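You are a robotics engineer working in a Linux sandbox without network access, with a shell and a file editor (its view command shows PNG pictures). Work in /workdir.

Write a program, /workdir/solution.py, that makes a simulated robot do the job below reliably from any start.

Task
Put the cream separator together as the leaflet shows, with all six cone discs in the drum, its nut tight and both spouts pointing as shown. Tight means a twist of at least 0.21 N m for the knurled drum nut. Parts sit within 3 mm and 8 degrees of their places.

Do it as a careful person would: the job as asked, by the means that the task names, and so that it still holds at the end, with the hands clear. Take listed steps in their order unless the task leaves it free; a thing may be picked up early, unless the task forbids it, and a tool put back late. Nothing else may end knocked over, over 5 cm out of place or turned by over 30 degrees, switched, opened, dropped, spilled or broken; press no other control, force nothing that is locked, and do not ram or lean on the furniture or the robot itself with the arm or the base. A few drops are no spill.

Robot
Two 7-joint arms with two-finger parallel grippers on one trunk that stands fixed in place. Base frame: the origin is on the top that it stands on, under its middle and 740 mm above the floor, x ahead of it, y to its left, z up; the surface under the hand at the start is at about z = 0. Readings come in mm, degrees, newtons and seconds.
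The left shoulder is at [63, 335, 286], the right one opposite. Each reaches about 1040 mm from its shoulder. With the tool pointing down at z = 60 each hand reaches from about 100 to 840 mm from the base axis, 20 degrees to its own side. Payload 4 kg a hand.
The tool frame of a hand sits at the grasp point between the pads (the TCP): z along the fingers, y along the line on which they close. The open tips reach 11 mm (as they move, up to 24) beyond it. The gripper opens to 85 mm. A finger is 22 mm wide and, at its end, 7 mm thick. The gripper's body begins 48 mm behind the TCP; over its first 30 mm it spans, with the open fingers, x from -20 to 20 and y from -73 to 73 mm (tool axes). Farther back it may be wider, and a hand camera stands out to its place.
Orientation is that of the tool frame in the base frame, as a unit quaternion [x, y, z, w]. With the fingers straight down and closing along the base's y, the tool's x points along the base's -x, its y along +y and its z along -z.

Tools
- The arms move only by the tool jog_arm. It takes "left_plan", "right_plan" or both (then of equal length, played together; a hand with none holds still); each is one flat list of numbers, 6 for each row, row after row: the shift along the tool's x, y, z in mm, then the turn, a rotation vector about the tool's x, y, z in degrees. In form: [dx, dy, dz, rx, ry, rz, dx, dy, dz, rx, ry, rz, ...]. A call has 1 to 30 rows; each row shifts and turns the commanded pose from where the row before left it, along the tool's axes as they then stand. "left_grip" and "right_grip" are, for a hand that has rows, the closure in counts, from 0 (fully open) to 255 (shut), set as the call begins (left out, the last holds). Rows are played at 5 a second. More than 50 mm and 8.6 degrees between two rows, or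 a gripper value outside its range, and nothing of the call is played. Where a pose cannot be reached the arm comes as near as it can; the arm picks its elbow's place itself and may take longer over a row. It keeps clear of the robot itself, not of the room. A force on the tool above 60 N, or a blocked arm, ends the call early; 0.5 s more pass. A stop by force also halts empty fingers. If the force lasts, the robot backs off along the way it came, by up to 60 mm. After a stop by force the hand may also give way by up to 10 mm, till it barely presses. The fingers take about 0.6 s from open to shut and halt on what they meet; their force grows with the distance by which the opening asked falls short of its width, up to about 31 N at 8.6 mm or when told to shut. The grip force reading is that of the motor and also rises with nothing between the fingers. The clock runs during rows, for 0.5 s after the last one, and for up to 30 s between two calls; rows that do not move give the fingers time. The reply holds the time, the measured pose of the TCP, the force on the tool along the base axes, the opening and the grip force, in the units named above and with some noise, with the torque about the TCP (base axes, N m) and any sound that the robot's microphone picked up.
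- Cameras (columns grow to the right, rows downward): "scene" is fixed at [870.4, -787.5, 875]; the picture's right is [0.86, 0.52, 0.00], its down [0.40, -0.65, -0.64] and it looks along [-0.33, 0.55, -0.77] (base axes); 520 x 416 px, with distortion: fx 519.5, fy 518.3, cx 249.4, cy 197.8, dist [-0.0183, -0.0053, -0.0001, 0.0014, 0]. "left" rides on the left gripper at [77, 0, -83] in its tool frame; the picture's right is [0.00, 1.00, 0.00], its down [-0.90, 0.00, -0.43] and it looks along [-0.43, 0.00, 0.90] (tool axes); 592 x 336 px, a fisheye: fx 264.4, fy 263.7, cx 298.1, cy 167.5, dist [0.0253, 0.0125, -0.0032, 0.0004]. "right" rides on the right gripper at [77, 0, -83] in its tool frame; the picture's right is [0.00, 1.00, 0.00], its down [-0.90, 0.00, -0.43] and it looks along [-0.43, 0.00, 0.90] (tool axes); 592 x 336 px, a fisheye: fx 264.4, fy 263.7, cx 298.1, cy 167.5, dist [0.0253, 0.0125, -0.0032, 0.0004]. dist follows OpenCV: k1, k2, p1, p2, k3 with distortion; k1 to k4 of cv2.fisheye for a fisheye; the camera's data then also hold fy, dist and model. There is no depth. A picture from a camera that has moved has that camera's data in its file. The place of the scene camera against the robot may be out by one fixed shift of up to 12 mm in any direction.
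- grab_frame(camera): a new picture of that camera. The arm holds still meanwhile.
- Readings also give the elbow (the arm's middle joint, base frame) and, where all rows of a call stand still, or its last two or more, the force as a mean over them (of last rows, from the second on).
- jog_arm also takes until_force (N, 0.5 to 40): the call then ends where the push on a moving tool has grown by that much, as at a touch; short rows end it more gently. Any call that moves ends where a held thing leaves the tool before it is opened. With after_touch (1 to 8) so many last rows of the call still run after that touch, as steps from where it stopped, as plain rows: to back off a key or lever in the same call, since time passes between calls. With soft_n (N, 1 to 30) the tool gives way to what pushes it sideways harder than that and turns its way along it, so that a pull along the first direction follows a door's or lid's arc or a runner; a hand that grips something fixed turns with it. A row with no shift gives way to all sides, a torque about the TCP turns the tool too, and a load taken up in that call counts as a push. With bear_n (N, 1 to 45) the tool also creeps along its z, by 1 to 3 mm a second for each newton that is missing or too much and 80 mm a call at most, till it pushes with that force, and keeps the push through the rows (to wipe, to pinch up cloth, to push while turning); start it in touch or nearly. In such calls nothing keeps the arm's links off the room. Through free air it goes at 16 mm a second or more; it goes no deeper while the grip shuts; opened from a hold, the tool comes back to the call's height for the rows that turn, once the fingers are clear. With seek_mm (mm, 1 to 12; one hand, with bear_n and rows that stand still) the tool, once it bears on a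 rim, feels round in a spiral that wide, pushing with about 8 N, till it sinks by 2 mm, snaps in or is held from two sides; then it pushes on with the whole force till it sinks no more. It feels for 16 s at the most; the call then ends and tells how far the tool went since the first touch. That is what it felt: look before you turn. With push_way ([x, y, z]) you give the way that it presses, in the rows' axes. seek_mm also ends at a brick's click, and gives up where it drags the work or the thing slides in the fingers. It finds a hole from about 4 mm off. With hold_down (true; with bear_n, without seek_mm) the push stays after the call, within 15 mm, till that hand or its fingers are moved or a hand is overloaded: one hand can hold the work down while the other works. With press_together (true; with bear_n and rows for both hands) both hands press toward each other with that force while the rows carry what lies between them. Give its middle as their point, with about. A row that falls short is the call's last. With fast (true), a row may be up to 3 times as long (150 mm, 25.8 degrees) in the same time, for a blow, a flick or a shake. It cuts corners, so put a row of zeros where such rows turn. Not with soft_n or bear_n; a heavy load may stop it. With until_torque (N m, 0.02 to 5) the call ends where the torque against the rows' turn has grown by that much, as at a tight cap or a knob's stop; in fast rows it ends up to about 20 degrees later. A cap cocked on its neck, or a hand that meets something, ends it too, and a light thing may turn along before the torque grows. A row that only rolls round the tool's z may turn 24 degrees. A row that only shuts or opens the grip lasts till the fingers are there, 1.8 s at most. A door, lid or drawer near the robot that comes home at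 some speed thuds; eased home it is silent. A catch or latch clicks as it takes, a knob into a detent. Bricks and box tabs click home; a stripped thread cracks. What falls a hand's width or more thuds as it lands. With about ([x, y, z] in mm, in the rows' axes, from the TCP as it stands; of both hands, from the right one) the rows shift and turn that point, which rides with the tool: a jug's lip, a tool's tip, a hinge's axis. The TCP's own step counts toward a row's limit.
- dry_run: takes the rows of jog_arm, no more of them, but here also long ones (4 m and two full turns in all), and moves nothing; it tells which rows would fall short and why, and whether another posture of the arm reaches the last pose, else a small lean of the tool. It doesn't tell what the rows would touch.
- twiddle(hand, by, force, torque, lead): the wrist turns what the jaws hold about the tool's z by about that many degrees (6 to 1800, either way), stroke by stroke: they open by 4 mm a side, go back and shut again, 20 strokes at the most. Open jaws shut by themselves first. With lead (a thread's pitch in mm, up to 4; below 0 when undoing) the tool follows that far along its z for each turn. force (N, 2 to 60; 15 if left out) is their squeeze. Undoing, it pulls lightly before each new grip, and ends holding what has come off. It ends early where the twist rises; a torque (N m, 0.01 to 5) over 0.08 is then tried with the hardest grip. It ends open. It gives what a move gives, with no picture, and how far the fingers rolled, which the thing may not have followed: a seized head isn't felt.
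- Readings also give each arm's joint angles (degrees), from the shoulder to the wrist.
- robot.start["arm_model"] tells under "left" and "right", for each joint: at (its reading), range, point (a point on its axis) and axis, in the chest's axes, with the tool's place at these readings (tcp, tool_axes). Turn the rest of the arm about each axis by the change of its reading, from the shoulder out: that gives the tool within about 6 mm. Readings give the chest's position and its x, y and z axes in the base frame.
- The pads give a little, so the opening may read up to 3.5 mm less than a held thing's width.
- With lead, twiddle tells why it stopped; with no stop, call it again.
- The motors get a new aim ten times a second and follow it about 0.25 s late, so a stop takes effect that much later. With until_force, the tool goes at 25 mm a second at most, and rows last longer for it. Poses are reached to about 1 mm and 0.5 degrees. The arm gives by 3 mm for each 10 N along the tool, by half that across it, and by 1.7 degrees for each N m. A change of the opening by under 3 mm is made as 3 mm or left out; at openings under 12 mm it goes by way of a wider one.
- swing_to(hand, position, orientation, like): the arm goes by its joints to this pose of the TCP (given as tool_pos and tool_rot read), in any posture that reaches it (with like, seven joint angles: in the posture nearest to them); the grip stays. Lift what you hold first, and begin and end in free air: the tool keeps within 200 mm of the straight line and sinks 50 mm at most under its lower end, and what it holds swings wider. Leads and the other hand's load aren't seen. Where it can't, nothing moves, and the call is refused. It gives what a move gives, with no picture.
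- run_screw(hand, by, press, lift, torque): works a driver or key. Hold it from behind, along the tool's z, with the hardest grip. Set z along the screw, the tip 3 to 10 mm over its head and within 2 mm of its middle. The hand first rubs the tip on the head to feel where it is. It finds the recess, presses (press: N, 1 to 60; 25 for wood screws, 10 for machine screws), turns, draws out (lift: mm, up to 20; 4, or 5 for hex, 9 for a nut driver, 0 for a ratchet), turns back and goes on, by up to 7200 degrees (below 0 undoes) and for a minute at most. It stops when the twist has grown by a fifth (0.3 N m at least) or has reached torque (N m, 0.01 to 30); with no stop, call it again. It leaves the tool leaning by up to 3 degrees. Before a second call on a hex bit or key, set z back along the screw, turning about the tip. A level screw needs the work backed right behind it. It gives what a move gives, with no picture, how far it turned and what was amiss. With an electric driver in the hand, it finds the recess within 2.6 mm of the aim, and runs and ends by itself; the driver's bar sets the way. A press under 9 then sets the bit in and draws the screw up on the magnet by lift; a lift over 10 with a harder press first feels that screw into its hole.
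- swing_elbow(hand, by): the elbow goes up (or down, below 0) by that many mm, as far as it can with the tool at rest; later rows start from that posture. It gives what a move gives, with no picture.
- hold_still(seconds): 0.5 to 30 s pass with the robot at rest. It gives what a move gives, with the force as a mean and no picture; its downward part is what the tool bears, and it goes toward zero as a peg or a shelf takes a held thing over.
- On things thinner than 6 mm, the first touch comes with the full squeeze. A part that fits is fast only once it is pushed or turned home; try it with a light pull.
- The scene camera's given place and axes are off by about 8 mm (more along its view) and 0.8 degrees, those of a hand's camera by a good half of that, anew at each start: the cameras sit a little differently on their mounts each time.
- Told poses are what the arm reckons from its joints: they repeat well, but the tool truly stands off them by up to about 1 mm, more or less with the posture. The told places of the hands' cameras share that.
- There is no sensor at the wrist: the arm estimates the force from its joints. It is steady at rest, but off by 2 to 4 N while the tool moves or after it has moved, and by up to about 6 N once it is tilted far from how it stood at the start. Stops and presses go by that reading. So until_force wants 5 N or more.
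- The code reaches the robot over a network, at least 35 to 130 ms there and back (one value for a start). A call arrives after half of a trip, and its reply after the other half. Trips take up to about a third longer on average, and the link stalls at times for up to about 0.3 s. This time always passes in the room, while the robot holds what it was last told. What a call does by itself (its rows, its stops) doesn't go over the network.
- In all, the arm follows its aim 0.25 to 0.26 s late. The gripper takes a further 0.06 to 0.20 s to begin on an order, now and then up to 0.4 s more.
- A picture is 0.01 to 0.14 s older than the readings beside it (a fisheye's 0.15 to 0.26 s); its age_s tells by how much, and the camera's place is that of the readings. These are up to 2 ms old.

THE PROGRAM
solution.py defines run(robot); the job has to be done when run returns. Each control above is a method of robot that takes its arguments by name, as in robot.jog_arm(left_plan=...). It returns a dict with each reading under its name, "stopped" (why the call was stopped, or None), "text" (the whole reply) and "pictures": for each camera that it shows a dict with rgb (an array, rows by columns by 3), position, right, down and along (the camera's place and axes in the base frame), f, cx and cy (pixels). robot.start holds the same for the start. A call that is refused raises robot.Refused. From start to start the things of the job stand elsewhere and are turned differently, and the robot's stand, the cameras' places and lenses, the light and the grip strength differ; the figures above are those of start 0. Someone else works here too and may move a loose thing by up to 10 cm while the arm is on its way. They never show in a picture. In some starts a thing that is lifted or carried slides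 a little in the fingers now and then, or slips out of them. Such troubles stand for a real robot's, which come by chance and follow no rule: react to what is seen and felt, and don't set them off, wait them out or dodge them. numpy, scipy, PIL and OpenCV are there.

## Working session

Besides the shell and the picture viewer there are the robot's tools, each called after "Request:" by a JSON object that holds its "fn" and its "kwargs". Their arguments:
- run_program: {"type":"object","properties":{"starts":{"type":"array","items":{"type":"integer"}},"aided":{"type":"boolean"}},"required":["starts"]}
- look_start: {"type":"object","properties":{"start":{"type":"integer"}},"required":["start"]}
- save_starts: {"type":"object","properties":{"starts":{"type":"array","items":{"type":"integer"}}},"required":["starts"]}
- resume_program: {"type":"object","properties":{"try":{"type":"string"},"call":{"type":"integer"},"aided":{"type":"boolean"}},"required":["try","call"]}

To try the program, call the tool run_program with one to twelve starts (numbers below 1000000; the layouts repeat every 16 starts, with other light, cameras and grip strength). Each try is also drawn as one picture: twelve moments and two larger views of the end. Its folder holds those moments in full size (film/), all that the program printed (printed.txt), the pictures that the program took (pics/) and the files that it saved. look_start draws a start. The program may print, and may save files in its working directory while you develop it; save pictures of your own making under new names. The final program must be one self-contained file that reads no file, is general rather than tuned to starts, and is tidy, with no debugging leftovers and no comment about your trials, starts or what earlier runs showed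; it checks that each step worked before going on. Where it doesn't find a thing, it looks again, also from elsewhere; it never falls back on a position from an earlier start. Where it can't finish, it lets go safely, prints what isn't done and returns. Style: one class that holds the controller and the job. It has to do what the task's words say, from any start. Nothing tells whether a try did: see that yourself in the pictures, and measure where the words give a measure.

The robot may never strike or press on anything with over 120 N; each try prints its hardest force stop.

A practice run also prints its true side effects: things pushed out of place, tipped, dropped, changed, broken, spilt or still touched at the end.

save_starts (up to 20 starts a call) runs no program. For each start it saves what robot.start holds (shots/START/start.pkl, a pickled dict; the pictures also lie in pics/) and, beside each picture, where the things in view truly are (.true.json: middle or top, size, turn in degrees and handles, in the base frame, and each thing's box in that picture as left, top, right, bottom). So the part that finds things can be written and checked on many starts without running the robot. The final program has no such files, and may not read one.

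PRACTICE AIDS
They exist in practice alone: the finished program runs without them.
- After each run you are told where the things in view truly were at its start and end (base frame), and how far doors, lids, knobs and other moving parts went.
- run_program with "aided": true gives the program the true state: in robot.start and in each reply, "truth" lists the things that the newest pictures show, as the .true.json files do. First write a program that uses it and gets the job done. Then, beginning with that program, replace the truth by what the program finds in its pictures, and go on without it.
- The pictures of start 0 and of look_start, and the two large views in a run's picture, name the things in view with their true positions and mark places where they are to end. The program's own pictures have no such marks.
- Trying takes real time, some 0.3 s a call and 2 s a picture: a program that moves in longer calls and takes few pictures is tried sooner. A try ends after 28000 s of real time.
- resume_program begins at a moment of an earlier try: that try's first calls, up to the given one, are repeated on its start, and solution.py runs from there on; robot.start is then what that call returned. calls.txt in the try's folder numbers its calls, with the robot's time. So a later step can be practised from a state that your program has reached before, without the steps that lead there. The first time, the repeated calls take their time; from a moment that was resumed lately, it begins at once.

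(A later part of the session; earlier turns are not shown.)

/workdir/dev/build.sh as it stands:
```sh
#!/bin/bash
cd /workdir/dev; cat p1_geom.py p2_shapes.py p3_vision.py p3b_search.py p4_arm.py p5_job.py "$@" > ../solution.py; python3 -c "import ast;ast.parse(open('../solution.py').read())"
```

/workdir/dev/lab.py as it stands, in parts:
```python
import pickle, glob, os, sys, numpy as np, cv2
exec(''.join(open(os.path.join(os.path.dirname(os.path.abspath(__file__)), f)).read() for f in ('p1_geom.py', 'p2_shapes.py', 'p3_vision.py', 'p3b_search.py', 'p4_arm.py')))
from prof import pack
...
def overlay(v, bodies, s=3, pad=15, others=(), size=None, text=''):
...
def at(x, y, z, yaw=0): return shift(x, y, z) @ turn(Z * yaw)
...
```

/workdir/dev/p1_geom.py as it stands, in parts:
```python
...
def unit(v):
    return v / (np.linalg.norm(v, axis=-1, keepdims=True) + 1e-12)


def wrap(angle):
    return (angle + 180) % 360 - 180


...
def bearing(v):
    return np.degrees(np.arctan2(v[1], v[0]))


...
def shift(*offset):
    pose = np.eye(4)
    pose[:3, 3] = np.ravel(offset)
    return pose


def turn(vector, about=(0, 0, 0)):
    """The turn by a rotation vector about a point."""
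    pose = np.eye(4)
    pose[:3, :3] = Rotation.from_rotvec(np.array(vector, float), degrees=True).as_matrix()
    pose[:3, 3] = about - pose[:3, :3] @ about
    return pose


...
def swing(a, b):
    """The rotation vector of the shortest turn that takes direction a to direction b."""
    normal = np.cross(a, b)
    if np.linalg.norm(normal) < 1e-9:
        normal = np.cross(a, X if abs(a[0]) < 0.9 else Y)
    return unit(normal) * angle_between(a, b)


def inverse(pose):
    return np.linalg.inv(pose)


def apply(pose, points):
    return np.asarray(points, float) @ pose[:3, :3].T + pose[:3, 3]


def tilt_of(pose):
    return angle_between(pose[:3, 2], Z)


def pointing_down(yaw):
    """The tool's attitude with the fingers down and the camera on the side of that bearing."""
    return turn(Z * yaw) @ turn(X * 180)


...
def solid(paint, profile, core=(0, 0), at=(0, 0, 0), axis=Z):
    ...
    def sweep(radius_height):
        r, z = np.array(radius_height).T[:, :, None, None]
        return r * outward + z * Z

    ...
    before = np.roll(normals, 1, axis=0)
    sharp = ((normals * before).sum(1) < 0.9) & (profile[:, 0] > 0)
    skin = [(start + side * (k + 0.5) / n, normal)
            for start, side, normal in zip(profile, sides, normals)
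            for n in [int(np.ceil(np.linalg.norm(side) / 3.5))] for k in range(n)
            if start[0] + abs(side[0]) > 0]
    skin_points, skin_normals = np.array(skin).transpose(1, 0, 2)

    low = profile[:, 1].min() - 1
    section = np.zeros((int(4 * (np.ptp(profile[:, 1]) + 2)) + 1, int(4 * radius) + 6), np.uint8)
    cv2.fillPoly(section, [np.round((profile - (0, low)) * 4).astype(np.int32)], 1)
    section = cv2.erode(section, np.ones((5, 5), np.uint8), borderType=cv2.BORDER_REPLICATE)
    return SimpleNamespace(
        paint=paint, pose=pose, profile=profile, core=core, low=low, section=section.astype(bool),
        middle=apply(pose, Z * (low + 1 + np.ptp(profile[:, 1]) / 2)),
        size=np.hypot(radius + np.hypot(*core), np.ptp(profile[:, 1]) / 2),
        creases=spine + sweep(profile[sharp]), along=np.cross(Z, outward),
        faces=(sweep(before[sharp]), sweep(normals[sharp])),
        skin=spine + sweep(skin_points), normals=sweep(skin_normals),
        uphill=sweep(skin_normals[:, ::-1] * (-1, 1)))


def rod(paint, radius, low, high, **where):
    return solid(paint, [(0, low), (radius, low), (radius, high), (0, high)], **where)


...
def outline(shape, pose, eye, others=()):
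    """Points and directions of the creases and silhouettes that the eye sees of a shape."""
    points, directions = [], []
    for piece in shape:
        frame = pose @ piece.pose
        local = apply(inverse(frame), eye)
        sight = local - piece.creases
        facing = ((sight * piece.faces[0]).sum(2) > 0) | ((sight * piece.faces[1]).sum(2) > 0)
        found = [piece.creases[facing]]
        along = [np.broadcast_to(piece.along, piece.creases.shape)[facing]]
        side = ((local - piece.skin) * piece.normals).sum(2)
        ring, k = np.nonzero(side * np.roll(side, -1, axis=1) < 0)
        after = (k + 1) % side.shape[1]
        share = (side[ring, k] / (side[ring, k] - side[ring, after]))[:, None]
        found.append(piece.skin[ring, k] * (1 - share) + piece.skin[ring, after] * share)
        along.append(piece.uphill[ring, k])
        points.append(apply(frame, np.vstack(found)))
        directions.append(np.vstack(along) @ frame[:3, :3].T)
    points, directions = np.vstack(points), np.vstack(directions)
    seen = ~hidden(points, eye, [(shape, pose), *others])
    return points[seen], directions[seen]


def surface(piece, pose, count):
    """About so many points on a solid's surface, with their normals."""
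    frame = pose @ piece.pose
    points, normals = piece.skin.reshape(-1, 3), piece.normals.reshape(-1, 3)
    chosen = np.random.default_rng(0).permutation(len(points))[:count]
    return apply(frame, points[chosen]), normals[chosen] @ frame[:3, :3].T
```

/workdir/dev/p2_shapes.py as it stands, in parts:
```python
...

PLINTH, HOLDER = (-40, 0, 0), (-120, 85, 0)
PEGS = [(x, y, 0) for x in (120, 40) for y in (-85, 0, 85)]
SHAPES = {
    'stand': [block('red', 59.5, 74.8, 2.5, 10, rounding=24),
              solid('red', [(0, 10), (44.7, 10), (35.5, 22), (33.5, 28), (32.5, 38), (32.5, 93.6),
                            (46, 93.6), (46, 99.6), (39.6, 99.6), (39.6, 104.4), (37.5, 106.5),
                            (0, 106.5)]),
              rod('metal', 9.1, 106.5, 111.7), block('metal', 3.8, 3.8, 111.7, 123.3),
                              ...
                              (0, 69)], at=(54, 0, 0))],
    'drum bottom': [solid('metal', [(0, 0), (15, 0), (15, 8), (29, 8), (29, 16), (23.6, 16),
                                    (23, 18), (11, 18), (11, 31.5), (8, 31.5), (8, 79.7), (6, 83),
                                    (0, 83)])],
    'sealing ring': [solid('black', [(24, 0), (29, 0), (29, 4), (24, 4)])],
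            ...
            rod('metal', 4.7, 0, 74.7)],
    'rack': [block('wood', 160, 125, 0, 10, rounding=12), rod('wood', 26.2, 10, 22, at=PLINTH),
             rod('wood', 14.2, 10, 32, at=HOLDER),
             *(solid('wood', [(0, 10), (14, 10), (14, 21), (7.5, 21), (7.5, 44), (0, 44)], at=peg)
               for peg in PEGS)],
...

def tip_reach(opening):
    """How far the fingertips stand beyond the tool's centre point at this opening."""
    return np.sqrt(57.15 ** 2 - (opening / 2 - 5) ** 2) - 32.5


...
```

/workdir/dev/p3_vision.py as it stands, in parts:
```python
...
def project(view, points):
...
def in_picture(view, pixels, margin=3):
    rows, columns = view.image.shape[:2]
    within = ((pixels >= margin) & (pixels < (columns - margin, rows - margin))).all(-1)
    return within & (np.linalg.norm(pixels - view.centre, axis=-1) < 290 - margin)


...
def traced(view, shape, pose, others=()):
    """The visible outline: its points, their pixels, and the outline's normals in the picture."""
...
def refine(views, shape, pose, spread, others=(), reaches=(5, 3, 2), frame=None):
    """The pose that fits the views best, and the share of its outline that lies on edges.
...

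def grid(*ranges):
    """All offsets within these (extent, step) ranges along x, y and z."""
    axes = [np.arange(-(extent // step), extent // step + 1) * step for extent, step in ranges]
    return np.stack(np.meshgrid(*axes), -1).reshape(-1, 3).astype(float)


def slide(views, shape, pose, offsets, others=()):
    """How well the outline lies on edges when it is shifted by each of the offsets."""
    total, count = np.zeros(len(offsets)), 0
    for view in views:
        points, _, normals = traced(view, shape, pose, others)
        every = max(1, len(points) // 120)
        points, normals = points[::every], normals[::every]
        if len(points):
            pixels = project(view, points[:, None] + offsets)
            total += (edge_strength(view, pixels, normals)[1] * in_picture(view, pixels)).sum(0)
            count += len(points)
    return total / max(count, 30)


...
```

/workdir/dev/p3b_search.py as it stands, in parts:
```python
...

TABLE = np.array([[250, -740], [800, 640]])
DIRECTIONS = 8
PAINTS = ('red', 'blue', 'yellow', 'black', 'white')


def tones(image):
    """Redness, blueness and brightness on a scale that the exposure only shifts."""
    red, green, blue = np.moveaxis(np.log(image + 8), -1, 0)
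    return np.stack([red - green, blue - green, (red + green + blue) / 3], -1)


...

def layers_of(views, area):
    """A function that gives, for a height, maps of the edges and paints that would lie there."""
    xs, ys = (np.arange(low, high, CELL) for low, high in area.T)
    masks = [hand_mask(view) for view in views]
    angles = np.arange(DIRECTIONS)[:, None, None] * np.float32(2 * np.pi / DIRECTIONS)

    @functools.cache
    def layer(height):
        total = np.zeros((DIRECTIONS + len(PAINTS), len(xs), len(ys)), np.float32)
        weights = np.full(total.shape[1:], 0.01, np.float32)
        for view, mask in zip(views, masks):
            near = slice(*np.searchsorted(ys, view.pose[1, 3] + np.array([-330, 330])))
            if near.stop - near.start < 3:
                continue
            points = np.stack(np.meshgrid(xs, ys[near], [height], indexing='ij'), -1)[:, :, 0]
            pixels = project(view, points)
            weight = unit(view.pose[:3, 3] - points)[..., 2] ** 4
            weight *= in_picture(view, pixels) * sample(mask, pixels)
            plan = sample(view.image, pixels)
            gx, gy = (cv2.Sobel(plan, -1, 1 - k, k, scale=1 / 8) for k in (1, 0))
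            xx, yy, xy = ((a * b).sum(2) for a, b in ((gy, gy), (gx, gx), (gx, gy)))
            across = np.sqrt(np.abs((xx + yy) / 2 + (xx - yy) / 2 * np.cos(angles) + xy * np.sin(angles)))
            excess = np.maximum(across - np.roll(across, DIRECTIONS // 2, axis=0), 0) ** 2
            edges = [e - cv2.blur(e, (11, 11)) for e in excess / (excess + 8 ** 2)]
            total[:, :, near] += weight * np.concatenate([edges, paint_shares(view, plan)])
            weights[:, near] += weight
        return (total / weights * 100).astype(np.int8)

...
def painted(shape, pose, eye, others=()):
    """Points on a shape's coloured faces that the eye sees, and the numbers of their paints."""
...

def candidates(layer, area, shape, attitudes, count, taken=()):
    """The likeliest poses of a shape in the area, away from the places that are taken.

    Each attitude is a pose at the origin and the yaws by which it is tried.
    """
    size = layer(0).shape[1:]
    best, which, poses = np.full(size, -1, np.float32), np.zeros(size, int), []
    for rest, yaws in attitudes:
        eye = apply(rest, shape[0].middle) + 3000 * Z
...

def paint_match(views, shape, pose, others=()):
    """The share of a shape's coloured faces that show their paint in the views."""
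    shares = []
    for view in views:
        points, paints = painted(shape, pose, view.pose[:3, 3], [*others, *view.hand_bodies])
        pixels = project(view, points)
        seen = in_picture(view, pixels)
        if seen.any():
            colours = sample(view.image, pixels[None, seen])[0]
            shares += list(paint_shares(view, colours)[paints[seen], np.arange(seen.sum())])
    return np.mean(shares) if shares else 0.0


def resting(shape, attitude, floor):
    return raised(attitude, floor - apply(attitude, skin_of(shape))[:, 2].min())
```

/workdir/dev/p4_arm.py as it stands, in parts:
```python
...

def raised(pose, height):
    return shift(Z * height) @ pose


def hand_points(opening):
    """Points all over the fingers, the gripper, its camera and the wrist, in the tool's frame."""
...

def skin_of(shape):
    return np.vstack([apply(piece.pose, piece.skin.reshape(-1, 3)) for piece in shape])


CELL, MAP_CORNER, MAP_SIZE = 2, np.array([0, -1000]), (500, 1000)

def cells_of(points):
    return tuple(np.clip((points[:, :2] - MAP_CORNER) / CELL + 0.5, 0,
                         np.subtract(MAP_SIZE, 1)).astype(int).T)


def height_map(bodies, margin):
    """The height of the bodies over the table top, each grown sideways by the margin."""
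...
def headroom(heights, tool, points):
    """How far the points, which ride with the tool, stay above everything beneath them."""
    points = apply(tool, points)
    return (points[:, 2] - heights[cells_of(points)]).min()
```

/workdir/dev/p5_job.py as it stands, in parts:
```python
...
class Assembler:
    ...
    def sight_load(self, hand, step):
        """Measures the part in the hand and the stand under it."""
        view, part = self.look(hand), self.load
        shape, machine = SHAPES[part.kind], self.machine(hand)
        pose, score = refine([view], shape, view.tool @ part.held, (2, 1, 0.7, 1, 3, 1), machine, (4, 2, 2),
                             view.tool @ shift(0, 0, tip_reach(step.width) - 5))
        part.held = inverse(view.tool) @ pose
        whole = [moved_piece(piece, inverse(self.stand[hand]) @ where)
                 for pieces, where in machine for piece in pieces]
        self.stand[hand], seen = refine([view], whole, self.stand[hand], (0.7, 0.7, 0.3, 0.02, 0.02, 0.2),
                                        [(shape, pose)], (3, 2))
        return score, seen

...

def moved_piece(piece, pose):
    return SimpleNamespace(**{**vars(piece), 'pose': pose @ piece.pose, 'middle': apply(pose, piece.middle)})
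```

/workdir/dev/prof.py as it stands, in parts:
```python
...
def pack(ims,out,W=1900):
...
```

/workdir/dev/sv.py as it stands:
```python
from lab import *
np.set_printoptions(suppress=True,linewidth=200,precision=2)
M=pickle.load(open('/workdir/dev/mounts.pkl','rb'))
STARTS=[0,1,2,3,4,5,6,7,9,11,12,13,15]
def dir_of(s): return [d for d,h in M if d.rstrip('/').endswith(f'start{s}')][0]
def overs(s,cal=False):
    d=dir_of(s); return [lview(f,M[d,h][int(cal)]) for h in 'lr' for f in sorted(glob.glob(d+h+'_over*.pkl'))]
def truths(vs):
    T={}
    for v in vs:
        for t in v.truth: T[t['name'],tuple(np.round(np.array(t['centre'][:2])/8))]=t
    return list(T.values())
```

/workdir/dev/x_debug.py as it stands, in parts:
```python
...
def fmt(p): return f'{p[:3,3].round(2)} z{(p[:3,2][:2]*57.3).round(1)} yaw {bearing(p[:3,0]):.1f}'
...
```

```bash
cd /workdir/dev; python3 - <<'EOF'
s=open('p3b_search.py').read()
s=s.replace("((gy, gy), (gx, gx), (gx, gy))","((gx, gx), (gy, gy), (gx, gy))")
open('p3b_search.py','w').write(s)
EOF
python3 t8.py 2 5 7
```

```text
START 2
 stand            0 45/0.87(0) 30/0.86(0) 27/0.39(8) | [ 520. -186.    0.] 0 90 err [-0.  0.] tilt 0 2.0 0.1
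 full rack        0 41/0.82(0) 23/0.31(5) 18/0.49(3) | [ 544. -420.   -0.] 0 -0 err [-1.  0.] tilt 0 1.1 0.6
 tray             0 34/0.58(0) 25/0.36(272) 24/0.44(579) | [535. 129.  -0.] 0 -10  0.1 0.1
 leaflet          0 24/0.70(0) 22/0.32(527) 20/0.30(580) | [ 363. -411.   -0.] 0 -1  3.8 0.1
 skim milk spout  0 43/0.80(0) 39/0.69(4) 36/0.59(4) | [633.  71.  10.] 0 -100 err [-4. -5.] tilt 0 0.7 0.1
 cream spout      0 44/0.67(0) 27/0.56(6) 27/0.55(8) | [523.  50.  10.] 0 70 err [4. 5.] tilt 0 0.5 0.2
 milk tank        0 36/0.69(0) 20/0.36(5) 16/0.59(1) | [482. 271.  10.] 0 0 err [-1.  0.] tilt 0 0.1 0.1
 float chamber    0 40/0.70(0) 38/0.25(819) 38/0.26(719) | [699. 282.   6.] 6 -90 err [-0. -3.] tilt 8 0.0 0.2
 crank            0 41/0.85(0) 32/0.55(8) 32/0.78(2) | [441.  18.  21.] 90 170 err [-1.  1.] tilt 90 0.6 0.1
 float            0 58/0.93(0) 48/0.89(1) 47/0.79(2) | [ 587. -604.    0.] 0 0 err [-1.  0.] tilt 0 0.1 0.1
 drum hood        2 38/0.59(2) 26/0.22(151) 26/0.60(0) | [ 422. -446.   11.] 2 180 err [-1.  0.] tilt 0 0.1 0.1
 drum bottom      0 21/0.29(0) 21/0.25(373) 20/0.18(13) | [ 343. -575.    5.] 21 -0 err [-138.   -2.] tilt 31 0.1 0.1
 drum nut         0 45/0.68(0) 41/0.50(399) 40/0.27(240) | [ 561. -278.    2.] 20 0  0.1 0.0
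11.218060731887817
START 5
 stand            0 48/0.87(0) 36/0.73(1) 30/0.57(4) | [509. -90.   0.] 0 93 err [-1.  0.] tilt 0 1.7 0.1
 full rack        0 53/0.87(0) 24/0.30(9) 23/0.28(15) | [ 543. -320.   -0.] 0 -0 err [-2. -0.] tilt 0 1.1 0.6
 tray             0 39/0.66(0) 26/0.29(185) 25/0.37(278) | [528. 233.  -0.] 0 2  0.1 0.1
 leaflet          0 24/0.73(0) 22/0.25(423) 21/0.26(425) | [ 329. -351.   -0.] 0 -1  2.9 0.1
 skim milk spout  0 49/0.79(0) 38/0.62(5) 38/0.58(6) | [635. 197.  10.] 0 -88 err [-2. -6.] tilt 0 0.7 0.1
 cream spout      0 44/0.78(0) 29/0.62(8) 28/0.56(4) | [531. 153.  10.] 0 94 err [-4.  7.] tilt 0 0.5 0.2
 milk tank        0 29/0.65(0) 16/0.24(11) 14/0.32(3) | [490. 390.   9.] 12 90 err [-1.  0.] tilt 12 0.1 0.1
 float chamber    1 49/0.72(2) 45/0.72(0) 38/0.71(2) | [630. 433.   5.] 5 1 err [-1.  1.] tilt 7 0.1 0.1
 crank            0 43/0.90(0) 36/0.71(8) 35/0.53(13) | [458. 105.  21.] 90 -178 err [-1.  0.] tilt 90 0.5 0.1
 float            1 60/0.68(4) 48/0.69(0) 44/0.60(4) | [ 495. -434.   11.] 17 -88 err [-0. -1.] tilt 0 0.1 0.1
 drum hood        0 49/0.72(0) 36/0.66(2) 36/0.62(3) | [ 689. -108.   -0.] 0 -0 err [-2. -0.] tilt 0 0.1 0.0
 drum bottom      1 26/0.26(304) 23/0.33(0) 21/0.31(13) | [ 293. -514.    8.] 31 -0 err [-86. -86.] tilt 0 0.1 0.1
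 drum nut         0 55/0.74(0) 38/0.33(405) 32/0.57(5) | [ 596. -557.    0.] 0 0  0.1 0.0
9.592535495758057
START 7
 stand            0 47/0.85(0) 31/0.49(6) 30/0.54(5) | [523. -86.   0.] 0 104 err [-0.  0.] tilt 0 2.0 0.1
 full rack        0 53/0.81(0) 23/0.29(9) 21/0.50(3) | [ 546. -314.   -0.] 0 -4 err [-1. -1.] tilt 0 0.9 0.7
 tray             0 38/0.66(0) 25/0.27(155) 23/0.28(151) | [546. 258.  -0.] 0 -2  0.1 0.1
 leaflet          1 25/0.28(413) 23/0.72(0) 22/0.26(410) | [ 336. -365.   -0.] 0 -2  3.6 0.1
 skim milk spout  0 52/0.80(0) 37/0.62(6) 33/0.63(5) | [650. 214.  10.] 0 -92 err [-3. -5.] tilt 0 0.9 0.2
 cream spout      0 42/0.75(0) 31/0.57(8) 28/0.60(5) | [544. 178.  10.] 0 89 err [-3.  6.] tilt 0 0.6 0.2
 milk tank        0 38/0.71(0) 25/0.41(7) 15/0.12(628) | [477. 402.  10.] 0 0 err [-1.  1.] tilt 0 0.1 0.1
 float chamber    1 51/0.68(4) 44/0.69(0) 42/0.67(5) | [655. 437.   5.] 8 -180 err [-2.  0.] tilt 8 0.1 0.2
 crank            0 41/0.87(0) 35/0.26(878) 35/0.25(885) | [466. 136.  21.] 90 178 err [-1.  0.] tilt 90 0.6 0.1
 float            0 61/0.88(0) 53/0.82(9) 53/0.72(1) | [ 388. -292.    1.] 22 -0 err [-4. -0.] tilt 0 0.1 0.1
 drum hood        2 40/0.63(2) 39/0.55(6) 36/0.64(0) | [356.  36.   2.] 1 90 err [ 0. -0.] tilt 0 0.1 0.1
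 drum bottom      2 23/0.34(13) 22/0.28(348) 21/0.36(0) | [ 300. -529.    7.] 30 0 err [-249.  -50.] tilt 0 0.1 0.2
 drum nut         0 44/0.62(0) 39/0.52(549) 37/0.27(550) | [ 483. -496.    3.] 22 -0  0.1 0.0
11.420217514038086
```

```bash
cd /workdir/dev; python3 - <<'EOF'
import re
s=open('p2_shapes.py').read()
s=s.replace("'metal'","'pale'").replace("'white'","'pale'").replace("'brass'","'yellow'")
s=s.replace('''def tip_reach(''','''SHAPES['full rack'] = merged([
    (SHAPES['rack'], np.eye(4)), (SHAPES['sealing ring'], shift(PLINTH)), (SHAPES['tap'], shift(HOLDER)),
    *((SHAPES['cone disc'], shift(peg)) for peg in PEGS)])


def tip_reach(''').replace("}\n\n\nSHAPES['full rack']","}\nSHAPES['full rack']")
s=s.replace("PLINTH, HOLDER = (-40, 0, 0), (-120, 85, 0)","PLINTH, HOLDER = (-40, 0, 22), (-120, 85, 10)").replace("(x, y, 0) for x in (120, 40)","(x, y, 21) for x in (120, 40)")
s=s.replace("rod('wood', 26.2, 10, 22, at=PLINTH)","rod('wood', 26.2, -12, 0, at=PLINTH)").replace("rod('wood', 14.2, 10, 32, at=HOLDER)","rod('wood', 14.2, 0, 22, at=HOLDER)")
s=s.replace("[(0, 10), (14, 10), (14, 21), (7.5, 21), (7.5, 44), (0, 44)]","[(0, -11), (14, -11), (14, 0), (7.5, 0), (7.5, 23), (0, 23)]")
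open('p2_shapes.py','w').write(s)

s=open('p1_geom.py').read()
s=s.replace('''def surface(piece''','''def merged(bodies):
    """Several bodies as one shape."""
    return [SimpleNamespace(**{**vars(piece), 'pose': pose @ piece.pose, 'middle': apply(pose, piece.middle)})
            for shape, pose in bodies for piece in shape]


def skin_of(shape):
    return np.vstack([apply(piece.pose, piece.cloud) for piece in shape])


def raised(pose, height):
    return shift(Z * height) @ pose


def surface(piece''')
s=s.replace("""    low = profile[:, 1].min() - 1
""","""    lid = grid((core[0], 3), (core[1], 3), (0, 1)) + Z * profile[:, 1].max()
    cloud = (spine + sweep(skin_points)).reshape(-1, 3)
    low = profile[:, 1].min() - 1
""").replace("""        uphill=sweep(skin_normals[:, ::-1] * (-1, 1)))""","""        uphill=sweep(skin_normals[:, ::-1] * (-1, 1)),
        cloud=np.vstack([cloud, (spine + sweep(profile)).reshape(-1, 3), lid[:len(lid) * core.any()]]))""")
v=open('p3_vision.py').read()
g=v[v.index('def grid('):v.index('def slide(')]
v=v.replace(g,'')
v=v.replace("""    return SimpleNamespace(
        image=image,""","""    return SimpleNamespace(
        wood=np.median(tones(image[60:190:4, 120:470:4]), axis=(0, 1)),
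        image=image,""")
open('p3_vision.py','w').write(v)
s=s.replace("def pointing_down(",g+"def pointing_down(")
open('p1_geom.py','w').write(s)

a=open('p4_arm.py').read()
hm=a[a.index('CELL, MAP_CORNER'):]
a=a[:a.index('def skin_of(')].replace('''def raised(pose, height):
    return shift(Z * height) @ pose


''','')
open('p4_arm.py','w').write(a.rstrip()+'\n')
s=open('p3b_search.py').read()
hm=hm.replace("np.array([0, -1000]), (500, 1000)","np.array([130, -760]), (340, 710)")
s=s.replace("TABLE = np.array([[250, -740], [800, 640]])\n","").replace("'black', 'white')\n","'black', 'pale')\n"+hm)
s=s.replace("def layers_of(views, area):","def layers_of(views):").replace("(np.arange(low, high, CELL) for low, high in area.T)","(corner + CELL * np.arange(size) for corner, size in zip(MAP_CORNER, MAP_SIZE))")
a=s.index('def candidates('); b=s.index('def paint_match')
s=s[:a]+'''def candidates(layer, shape, attitudes, free, count=4):
    """The likeliest poses of a shape in the free cells of the map.

    Each attitude is a pose at the origin and the yaws by which it is tried.
    """
    rows, columns = MAP_SIZE
    best, which, poses = np.full(MAP_SIZE, -1, np.float32), np.zeros(MAP_SIZE, int), []
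    for rest, yaws in attitudes:
        eye = apply(rest, shape[0].middle) + 3000 * Z
        edges, directions = (a[::len(a) // 110 + 1] for a in outline(shape, rest, eye))
        spots, paints = painted(shape, rest, eye)
        for yaw in yaws:
            normals = np.round((bearing(directions.T) + yaw + 90) / 180 * DIRECTIONS).astype(int)
            score = np.zeros(MAP_SIZE, np.float32)
            for points, maps, weight in ((edges, normals % DIRECTIONS, 1),
                                         (spots, paints + DIRECTIONS, 0.2)):
                total = np.zeros(MAP_SIZE, np.int16)
                cells = np.round(apply(turn(Z * yaw), points) / (CELL, CELL, 5)).astype(int)
                for (i, j, level), k in zip(cells, maps):
                    part = layer(5 * level)[k, max(i, 0):rows + min(i, 0), max(j, 0):columns + min(j, 0)]
                    total[max(-i, 0):rows - max(i, 0), max(-j, 0):columns - max(j, 0)] += part
                score += total * np.float32(weight / max(len(points), 1))
            which[score > best] = len(poses)
            best = np.maximum(best, score)
            poses.append(turn(Z * yaw) @ rest)
    best[~free] = -1
    for _ in range(count):
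        row, column = (int(c) for c in np.unravel_index(best.argmax(), MAP_SIZE))
        yield shift(*(MAP_CORNER + (row * CELL, column * CELL)), 0) @ poses[which[row, column]]
        cv2.circle(best, (column, row), 6, -1, -1)


'''+s[b:s.index('def resting(')]+'''def rests(shape, pose, ground):
    """The ways in which a shape can rest about there: level, or tipped over a board's edge."""
    skin = skin_of(shape)
    pivot = apply(pose, skin.mean(0))
    up = np.round(pose[2, :3] * 0.72)
    level = turn(swing(pose[:3, :3] @ up, Z), pivot) @ pose if np.abs(up).sum() == 1 else pose

    def lowered(attitude):
        return raised(attitude, -headroom(ground, attitude, skin))

    found = [(lowered(level), False)]
    points = apply(found[0][0], skin)
    borne = points[:, 2] < ground[cells_of(points)] + 6
    if points[:, 2].min() > 0.5 and not ground[cells_of(points)].all():
        away = unit((pivot - points[borne].mean(0)) * (1, 1, 0))
        for tilt in range(2, 40, 2):
            tipped = lowered(turn(np.cross(Z, away) * tilt, pivot) @ level)
            if apply(tipped, skin)[:, 2].min() < 0.5:
                return [*found, (tipped, True)]
    return found
'''
open('p3b_search.py','w').write(s)
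s=open('p5_job.py').read()
s=s[:s.index('\n\ndef moved_piece')]
s=s.replace("""[moved_piece(piece, inverse(self.stand[hand]) @ where)
                 for pieces, where in machine for piece in pieces]""","merged((pieces, inverse(self.stand[hand]) @ where) for pieces, where in machine)")
open('p5_job.py','w').write(s)
EOF
cat > t8.py <<'EOF'
from sv import *
import time
FLAT = (4, 4, 0.3, 0.03, 0.03, 5); TIPPED = (4, 4, 1.5, 3, 3, 5)
ALL=range(0,360,6)
def atts(k):
    sh=SHAPES[k]; I=np.eye(4)
    if k=='stand': return [(I,ALL)]
    if k in('full rack','tray','leaflet'): return [(I,np.arange(-15,15.1,1.5))]
    if k=='crank': return [(shift(0,0,f+10.5)@turn(X*90),ALL) for f in (0,10)]
    if 'spout' in k: return [(shift(0,0,f),ALL) for f in (0,10)]
    tilts={'drum bottom':(10,20,31),'drum hood':(11,17),'drum nut':(22,32),'float':(16,25),'float chamber':(9,),'milk tank':(8,12)}[k]
    return [(shift(0,0,f),[0]) for f in (0,10)]+[(raised(turn(Y*t),-apply(turn(Y*t),skin_of(sh))[:,2].min()),range(0,360,90)) for t in tilts]
for s in map(int,sys.argv[1:]):
    vs=overs(s,True); T=truths(vs)
    L=layers_of(vs); B=[]; G=[]; print('START',s); t00=time.time()
    for k in ('stand','full rack','tray','leaflet','skim milk spout','cream spout','milk tank','float chamber','crank','float','drum hood','drum bottom','drum nut'):
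        t0=time.time(); sh=SHAPES[k]; fixed=k in ('stand','full rack','tray','leaflet'); free=(height_map(B,6)<=12)|fixed
        ground=height_map(G,0); ground=cv2.erode(cv2.dilate(ground,np.ones((3,3))),np.ones((3,3)))
        C=list(candidates(L,sh,atts(k),free)); t1=time.time(); R=[]
        for c in C:
          for p,tipped in ([(c,False)] if fixed else rests(sh,c,ground)):
            near=sorted(vs,key=lambda v:abs(v.pose[1,3]-p[1,3]))[:2]; oth=[b for b in B if np.linalg.norm(b[1][:2,3]-p[:2,3])<220]
            q,e=refine(near,sh,p,TIPPED if tipped else FLAT,oth,(4,3,2)); R.append((e+0.2*paint_match(near,sh,q,oth)-0.03*tipped,e,q))
        j=int(np.argmax([r[0] for r in R])); q=R[j][2]
        nm={'stand':'separator stand','full rack':'sealing ring'}.get(k,k); t=[t for t in T if t['name']==nm]
        P=apply(q,skin_of(sh)) if k!='full rack' else apply(q,[PLINTH])
        F=q@turn(Z*{'skim milk spout':-230,'cream spout':-310}.get(k,0))
        loc=apply(inverse(F),P); c=apply(F,(loc.min(0)+loc.max(0))/2)
        e=(c-t[0]['centre']).round(0) if t else np.zeros(3); e[2]*=k!='full rack'
        dy=wrap(bearing(F[:3,0])-t[0]['yaw']) if k in('stand','skim milk spout','cream spout') else 0
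        wrong=max([r[0] for r in R if np.linalg.norm(r[2][:2,3]-q[:2,3])>25]+[0]); dt=tilt_of(q)-t[0]['tilt'] if t else tilt_of(q)
        if abs(e).max()>2 or abs(dy)>2 or abs(dt)>3 or R[j][0]-wrong<.25 or R[j][0]<.55: print(f' {k:16} {j} {R[j][0]:.2f} ({R[j][1]:.2f}) wrong {wrong:.2f}',q[:3,3].round(0),f'tilt {tilt_of(q):.0f} err',e,f'{dt:.0f} {dy:.0f}')
        B.append((sh,q))
        if fixed and k!='leaflet': G.append((sh[:1],q))
    print(round(time.time()-t00))
    ims=[overlay(v,B,s=1.3,pad=600) for v in vs]; cv2.imwrite(f'/workdir/v/s{s}.png',np.vstack([np.hstack(ims[1::-1]),np.hstack(ims[:1:-1])])[...,::-1])
EOF
export OMP_NUM_THREADS=1 OPENBLAS_NUM_THREADS=1; (python3 t8.py 0 1 2 3 4 5 6 > /tmp/a.txt 2>&1 & python3 t8.py 7 9 11 12 13 15 > /tmp/b.txt 2>&1; wait); cat /tmp/a.txt /tmp/b.txt
```

```text
START 0
 tray             0 0.58 (0.58) wrong 0.40 [557. 129.  -0.] tilt 0 err [0. 0. 0.] 0 0
 cream spout      0 0.62 (0.52) wrong 0.25 [554.  49.  10.] tilt 0 err [ 2. -1. -0.] 0 -8
 drum bottom      2 0.40 (0.34) wrong 0.33 [ 411. -548.    2.] tilt 4 err [ 1. -1.  1.] -0 0
 drum nut         3 0.76 (0.76) wrong 0.59 [ 677. -166.    0.] tilt 0 err [0. 0. 0.] 0 0
19
START 1
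 tray             0 0.64 (0.64) wrong 0.47 [523. 240.  -0.] tilt 0 err [0. 0. 0.] 0 0
 milk tank        2 0.30 (0.21) wrong 0.24 [351. 373.  10.] tilt 0 err [-16.   5.   2.] -12 0
 drum bottom      2 0.39 (0.24) wrong 0.23 [ 323. -547.    0.] tilt 0 err [-235.  -67.   -0.] 0 0
21
START 2
 tray             0 0.58 (0.58) wrong 0.44 [535. 129.  -0.] tilt 0 err [0. 0. 0.] 0 0
 drum bottom      4 0.38 (0.25) wrong 0.34 [ 374. -497.   10.] tilt 0 err [-122.   73.    7.] -31 0
 drum nut         0 0.68 (0.66) wrong 0.44 [ 564. -278.    0.] tilt 0 err [0. 0. 0.] 0 0
18
START 3
 float chamber    3 0.58 (0.42) wrong 0.00 [607. 357.   7.] tilt 12 err [-1.  1.  1.] 3 0
18
START 4
 tray             0 0.60 (0.60) wrong 0.46 [526. 237.  -0.] tilt 0 err [0. 0. 0.] 0 0
 leaflet          0 0.79 (0.66) wrong 0.64 [ 340. -362.   -0.] tilt 0 err [0. 0. 0.] 0 0
 cream spout      0 0.63 (0.54) wrong 0.27 [524. 158.  10.] tilt 0 err [ 4.  0. -0.] 0 -10
 float chamber    0 0.56 (0.39) wrong 0.33 [652. 369.  10.] tilt 0 err [-1. -0. -0.] 0 0
 drum bottom      2 0.34 (0.15) wrong 0.23 [ 149. -155.   -0.] tilt 0 err [-322.  258.  -11.] 0 0
17
START 5
 drum bottom      0 0.40 (0.33) wrong 0.22 [ 398. -428.   10.] tilt 0 err [-3.  1. -1.] 0 0
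21
START 6
 tray             0 0.64 (0.64) wrong 0.42 [522. 128.  -0.] tilt 0 err [0. 0. 0.] 0 0
 leaflet          0 0.73 (0.60) wrong 0.58 [ 334. -422.   -0.] tilt 0 err [0. 0. 0.] 0 0
 cream spout      0 0.66 (0.58) wrong 0.35 [526.  48.  10.] tilt 0 err [ 5. -0. -0.] 0 -11
 drum bottom      2 0.33 (0.18) wrong 0.29 [ 301. -516.    0.] tilt 0 err [-183.    6.  -10.] 0 0
 drum nut         1 0.62 (0.63) wrong 0.30 [ 471. -292.    7.] tilt 31 err [0. 0. 0.] 31 0
18
START 7
 cream spout      0 0.65 (0.55) wrong 0.29 [544. 178.  10.] tilt 0 err [ 3. -0. -0.] 0 -10
 float chamber    1 0.64 (0.49) wrong 0.23 [653. 436.   6.] tilt 12 err [-1.  2. -1.] 4 0
20
START 9
 tray             0 0.58 (0.58) wrong 0.37 [563. 150.  -0.] tilt 0 err [0. 0. 0.] 0 0
 float chamber    1 0.60 (0.44) wrong 0.28 [705. 332.   5.] tilt 10 err [-3. -0. -1.] 2 0
 drum bottom      3 0.45 (0.30) wrong 0.36 [ 328. -518.    0.] tilt 0 err [-169.  -14.  -10.] 0 0
 drum nut         3 0.32 (0.32) wrong 0.30 [ 219. -657.   -0.] tilt 0 err [0. 0. 0.] 0 0
22
START 11
 tray             0 0.60 (0.60) wrong 0.45 [551. 233.  -0.] tilt 0 err [0. 0. 0.] 0 0
 leaflet          0 0.80 (0.68) wrong 0.62 [ 355. -388.   -0.] tilt 0 err [0. 0. 0.] 0 0
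 drum bottom      2 0.55 (0.44) wrong 0.31 [ 545. -500.    0.] tilt 0 err [ 0. -0. -0.] 0 0
16
START 12
 tray             0 0.58 (0.58) wrong 0.38 [531. 343.  -0.] tilt 0 err [0. 0. 0.] 0 0
 drum bottom      2 0.57 (0.45) wrong 0.32 [ 574. -397.    0.] tilt 0 err [ 0.  1. -0.] 0 0
19
START 13
 stand            0 0.69 (0.60) wrong 0.31 [ 517. -188.   -0.] tilt 0 err [-3. -2.  1.] 0 -0
 tray             0 0.58 (0.58) wrong 0.46 [534. 129.  -0.] tilt 0 err [0. 0. 0.] 0 0
 leaflet          1 0.33 (0.33) wrong 0.31 [ 688. -372.   -0.] tilt 0 err [0. 0. 0.] 0 0
 cream spout      0 0.65 (0.51) wrong 0.23 [537.  49.   9.] tilt 0 err [ 2.  1. -1.] 0 -2
 milk tank        1 0.48 (0.45) wrong 0.35 [389. 276.   7.] tilt 9 err [ 2.  2. -0.] -0 0
 float            0 0.35 (0.16) wrong 0.33 [ 501. -138.   10.] tilt 0 err [-148.  117.   10.] 0 0
 drum bottom      2 0.39 (0.26) wrong 0.34 [ 310. -311.    0.] tilt 0 err [-202.  292.   -0.] 0 0
19
START 15
 tray             0 0.63 (0.63) wrong 0.46 [542. 225.  -0.] tilt 0 err [0. 0. 0.] 0 0
 leaflet          0 0.76 (0.63) wrong 0.62 [ 346. -352.    0.] tilt 0 err [0. 0. 0.] 0 0
 drum bottom      3 0.32 (0.18) wrong 0.25 [ 369. -254.    2.] tilt 0 err [-312.  194.    1.] 0 0
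19
```

```bash
cd /workdir/dev; cat > t9.py <<'EOF'
from sv import *
ims=[]
for s in (0,1,4,5,6,9,15):
    vs=overs(s,True); t=[t for t in truths(vs) if t['name']=='drum bottom'][0]; p=at(*t['centre'][:2],max(t['foot_top_z'][0],0))
    for v in vs[2:]:
        c=project(v,p[:3,3]+30*Z).astype(int); 
        if not in_picture(v,c,35): continue
        a=overlay(v,[(SHAPES['drum bottom'],p)],size=200,pad=8,text=str(s))
        px=traced(v,SHAPES['drum bottom'],p)[1]; lo=np.maximum(px.min(0).astype(int)-8,0); hi=px.max(0).astype(int)+8
        ims+=[cv2.resize(v.rgb[lo[1]:hi[1],lo[0]:hi[0]],a.shape[1::-1],interpolation=cv2.INTER_CUBIC),a]
ims.append(cv2.resize(overs(9)[2].rgb,None,fx=1.3,fy=1.3)); ims.append(cv2.resize(overs(9)[3].rgb,None,fx=1.3,fy=1.3))
pack(ims,'/workdir/v/a.png',1600)
EOF
python3 t9.py
```

```text
(no output)
```

View /workdir/v/a.png

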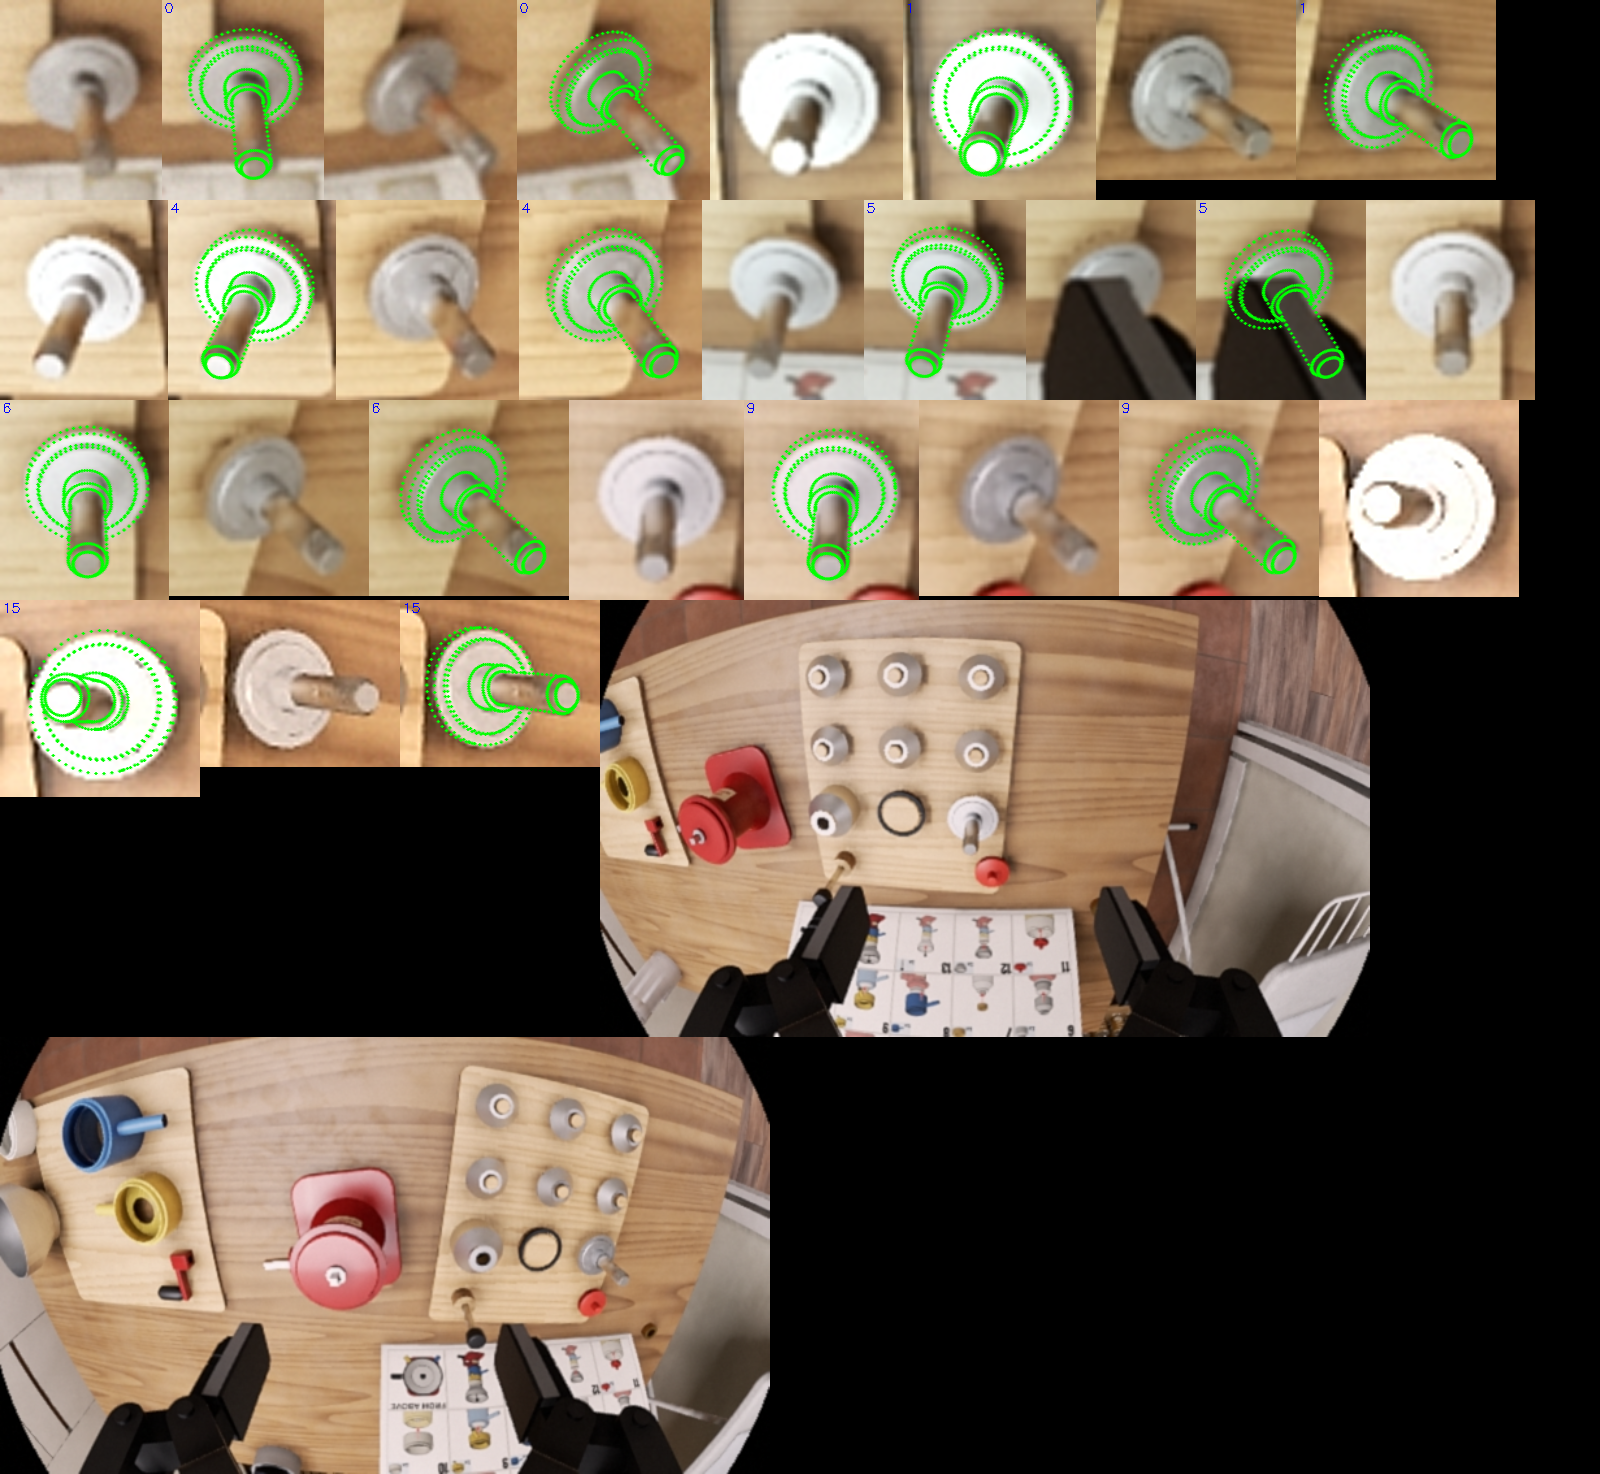

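```bash
cd /workdir/dev; python3 - <<'EOF'
s=open('p1_geom.py').read()
s=s.replace("""        facing = ((sight * piece.faces[0]).sum(2) > 0) | ((sight * piece.faces[1]).sum(2) > 0)
""","""        facing = ((sight * piece.faces).sum(3) > 0).any(0) & piece.evenly
""").replace("""        faces=(sweep(before[sharp]), sweep(normals[sharp])),
""","""        faces=np.array([sweep(before[sharp]), sweep(normals[sharp])]),
        evenly=np.arange(len(spine)) % np.clip(radius // profile[sharp, :1], 1, 4) == 0,
""")
open('p1_geom.py','w').write(s)
s=open('p2_shapes.py').read()
s=s.replace("""(29, 16), (23.6, 16),
                                    (23, 18), (11, 18), (11, 31.5), (8, 31.5), (8, 79.7), (6, 83),
                                    (0, 83)])],""","""(29, 16), (11, 18),
                                   (11, 31.5), (8, 31.5), (8, 79.7), (6, 83), (0, 83)])],""")
open('p2_shapes.py','w').write(s)
s=open('p3b_search.py').read()
s=s.replace("""        edges, directions = (a[::len(a) // 110 + 1] for a in outline(shape, rest, eye))
""","""        edges, directions = (
            np.vstack([a[::len(a) // 70 + 1] for a in arrays])
            for arrays in zip(*(outline([piece], rest, eye, [(shape, rest)]) for piece in shape)))
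""")
open('p3b_search.py','w').write(s)
s=open('t8.py').read()
s=s.replace("free=(height_map(B,6)<=12)|fixed","free=(cv2.morphologyEx(height_map([b for b in B if b[0] is not SHAPES['leaflet']],6),cv2.MORPH_CLOSE,np.ones((9,9)))<=12)&(height_map([b for b in B if b[0] is SHAPES['leaflet']],14)==0)|fixed; free[:60]=False")
open('t8.py','w').write(s)
EOF
export OMP_NUM_THREADS=1 OPENBLAS_NUM_THREADS=1; (python3 t8.py 0 1 2 3 4 5 6 > /tmp/a.txt 2>&1 & python3 t8.py 7 9 11 12 13 15 > /tmp/b.txt 2>&1; wait); cat /tmp/a.txt /tmp/b.txt | grep -v -e tray -e leaflet
```

```text
START 0
 drum bottom      0 0.44 (0.37) wrong 0.28 [ 412. -549.    2.] tilt 0 err [ 1. -0.  1.] -4 0
21
START 1
 milk tank        3 0.48 (0.46) wrong 0.30 [374. 363.   8.] tilt 12 err [-1. -1. -1.] -0 0
18
START 2
 drum bottom      0 0.33 (0.18) wrong 0.29 [ 371. -497.   10.] tilt 0 err [-125.   73.    7.] -31 0
21
START 3
19
START 4
18
START 5
 float chamber    0 0.60 (0.42) wrong 0.00 [631. 436.   0.] tilt 0 err [-1.  3. -5.] -7 0
 drum bottom      0 0.52 (0.46) wrong 0.31 [ 398. -428.   10.] tilt 0 err [-3.  1. -1.] 0 0
17
START 6
 cream spout      0 0.63 (0.55) wrong 0.24 [526.  48.  10.] tilt 0 err [ 5. -0. -0.] 0 -11
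 drum nut         1 0.62 (0.63) wrong 0.38 [ 471. -292.    7.] tilt 31 err [0. 0. 0.] 31 0
19
START 7
21
START 9
 cream spout      0 0.68 (0.56) wrong 0.17 [562.  70.  10.] tilt 0 err [-2. -0. -0.] 0 2
 drum bottom      0 0.61 (0.50) wrong 0.36 [ 496. -505.   10.] tilt 0 err [-1. -1. -0.] 0 0
 drum nut         3 0.30 (0.30) wrong 0.24 [ 355. -359.    0.] tilt 0 err [0. 0. 0.] 0 0
17
START 11
16
START 12
20
START 13
 stand            0 0.69 (0.60) wrong 0.28 [ 517. -188.   -0.] tilt 0 err [-3. -2.  1.] 0 -0
 cream spout      0 0.62 (0.48) wrong 0.42 [537.  49.   9.] tilt 0 err [ 2.  1. -1.] 0 -2
 milk tank        1 0.48 (0.45) wrong 0.39 [389. 276.   7.] tilt 9 err [ 2.  2. -0.] -0 0
 float            3 0.53 (0.33) wrong 0.47 [ 575. -140.   10.] tilt 0 err [-74. 115.  10.] 0 0
 drum bottom      1 0.40 (0.21) wrong 0.35 [ 308. -462.   -0.] tilt 0 err [-204.  141.   -1.] 0 0
19
START 15
17
```

```bash
cd /workdir/dev; cat > t10.py <<'EOF'
import sys; sys.argv=sys.argv[:1]
exec(open('t8.py').read())
vs=overs(2,True); L=layers_of(vs); sh=SHAPES['drum bottom']; ims=[]
G=[(SHAPES['rack'][:1],at(544.5,-420,0))]; ground=height_map(G,0); ground=cv2.erode(cv2.dilate(ground,np.ones((3,3))),np.ones((3,3)))
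free=np.zeros(MAP_SIZE,bool); free[160:210,80:130]=True
for c in candidates(L,sh,atts('drum bottom'),free):
    print('cand',c[:3,3],c[:3,2])
    for p,tp in rests(sh,c,ground):
        q,e=refine(vs[2:],sh,p,TIPPED if tp else FLAT,(),(4,3,2)); print('   ',p[:3,3],p[:3,2],'->',q[:3,3],q[:3,2],round(e,2)); ims.append(overlay(vs[2],[(sh,q)],size=200))
vs=overs(6,True); L=layers_of(vs); sh=SHAPES['cream spout']
for c in candidates(L,sh,atts('cream spout'),~free,2):
    q,e=refine(vs[:2],sh,c,FLAT,(),(4,3,2)); print(fmt(c),fmt(q),e); ims.append(overlay(vs[0],[(sh,q)],size=400))
ims.append(cv2.resize(vs[0].rgb[50:250,200:450],None,fx=2.5,fy=2.5))
pack(ims,'/workdir/v/a.png',1600)
EOF
python3 t10.py
```

```text
cand [ 496.   -548.      8.08] [-0.   -0.52  0.86]
    [ 496.   -564.65    2.  ] [-0. -0.  1.] -> [ 493.13 -565.75    2.  ] [0. 0. 1.] 0.18
    [ 496.   -562.4     1.05] [ 0.   -0.07  1.  ] -> [ 493.59 -564.13    0.87] [ 0.03 -0.08  1.  ] 0.19
cand [ 484.   -554.      8.08] [0.52 0.   0.86]
    [ 500.65 -554.     10.  ] [0. 0. 1.] -> [ 497.24 -551.99   10.01] [ 0. -0.  1.] 0.23
cand [ 486.   -538.      5.13] [0.34 0.   0.94]
    [ 497.06 -538.     10.  ] [0. 0. 1.] -> [ 498.36 -537.92    9.99] [-0.  0.  1.] 0.12
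cand [ 514.   -548.      8.08] [-0.52  0.    0.86]
    [ 497.35 -548.     10.  ] [-0.  0.  1.] -> [ 497.08 -551.25    9.99] [-0.  0.  1.] 0.22
[528.  48.  10.] tilt 0.0 yaw 84.0 [526.45  47.55  10.07] tilt 0.0 yaw 82.2 0.5408610773617022
[ 558. -642.   10.] tilt 0.0 yaw -90.0 [ 558. -642.   10.] tilt 0.0 yaw -90.0 0.0
```

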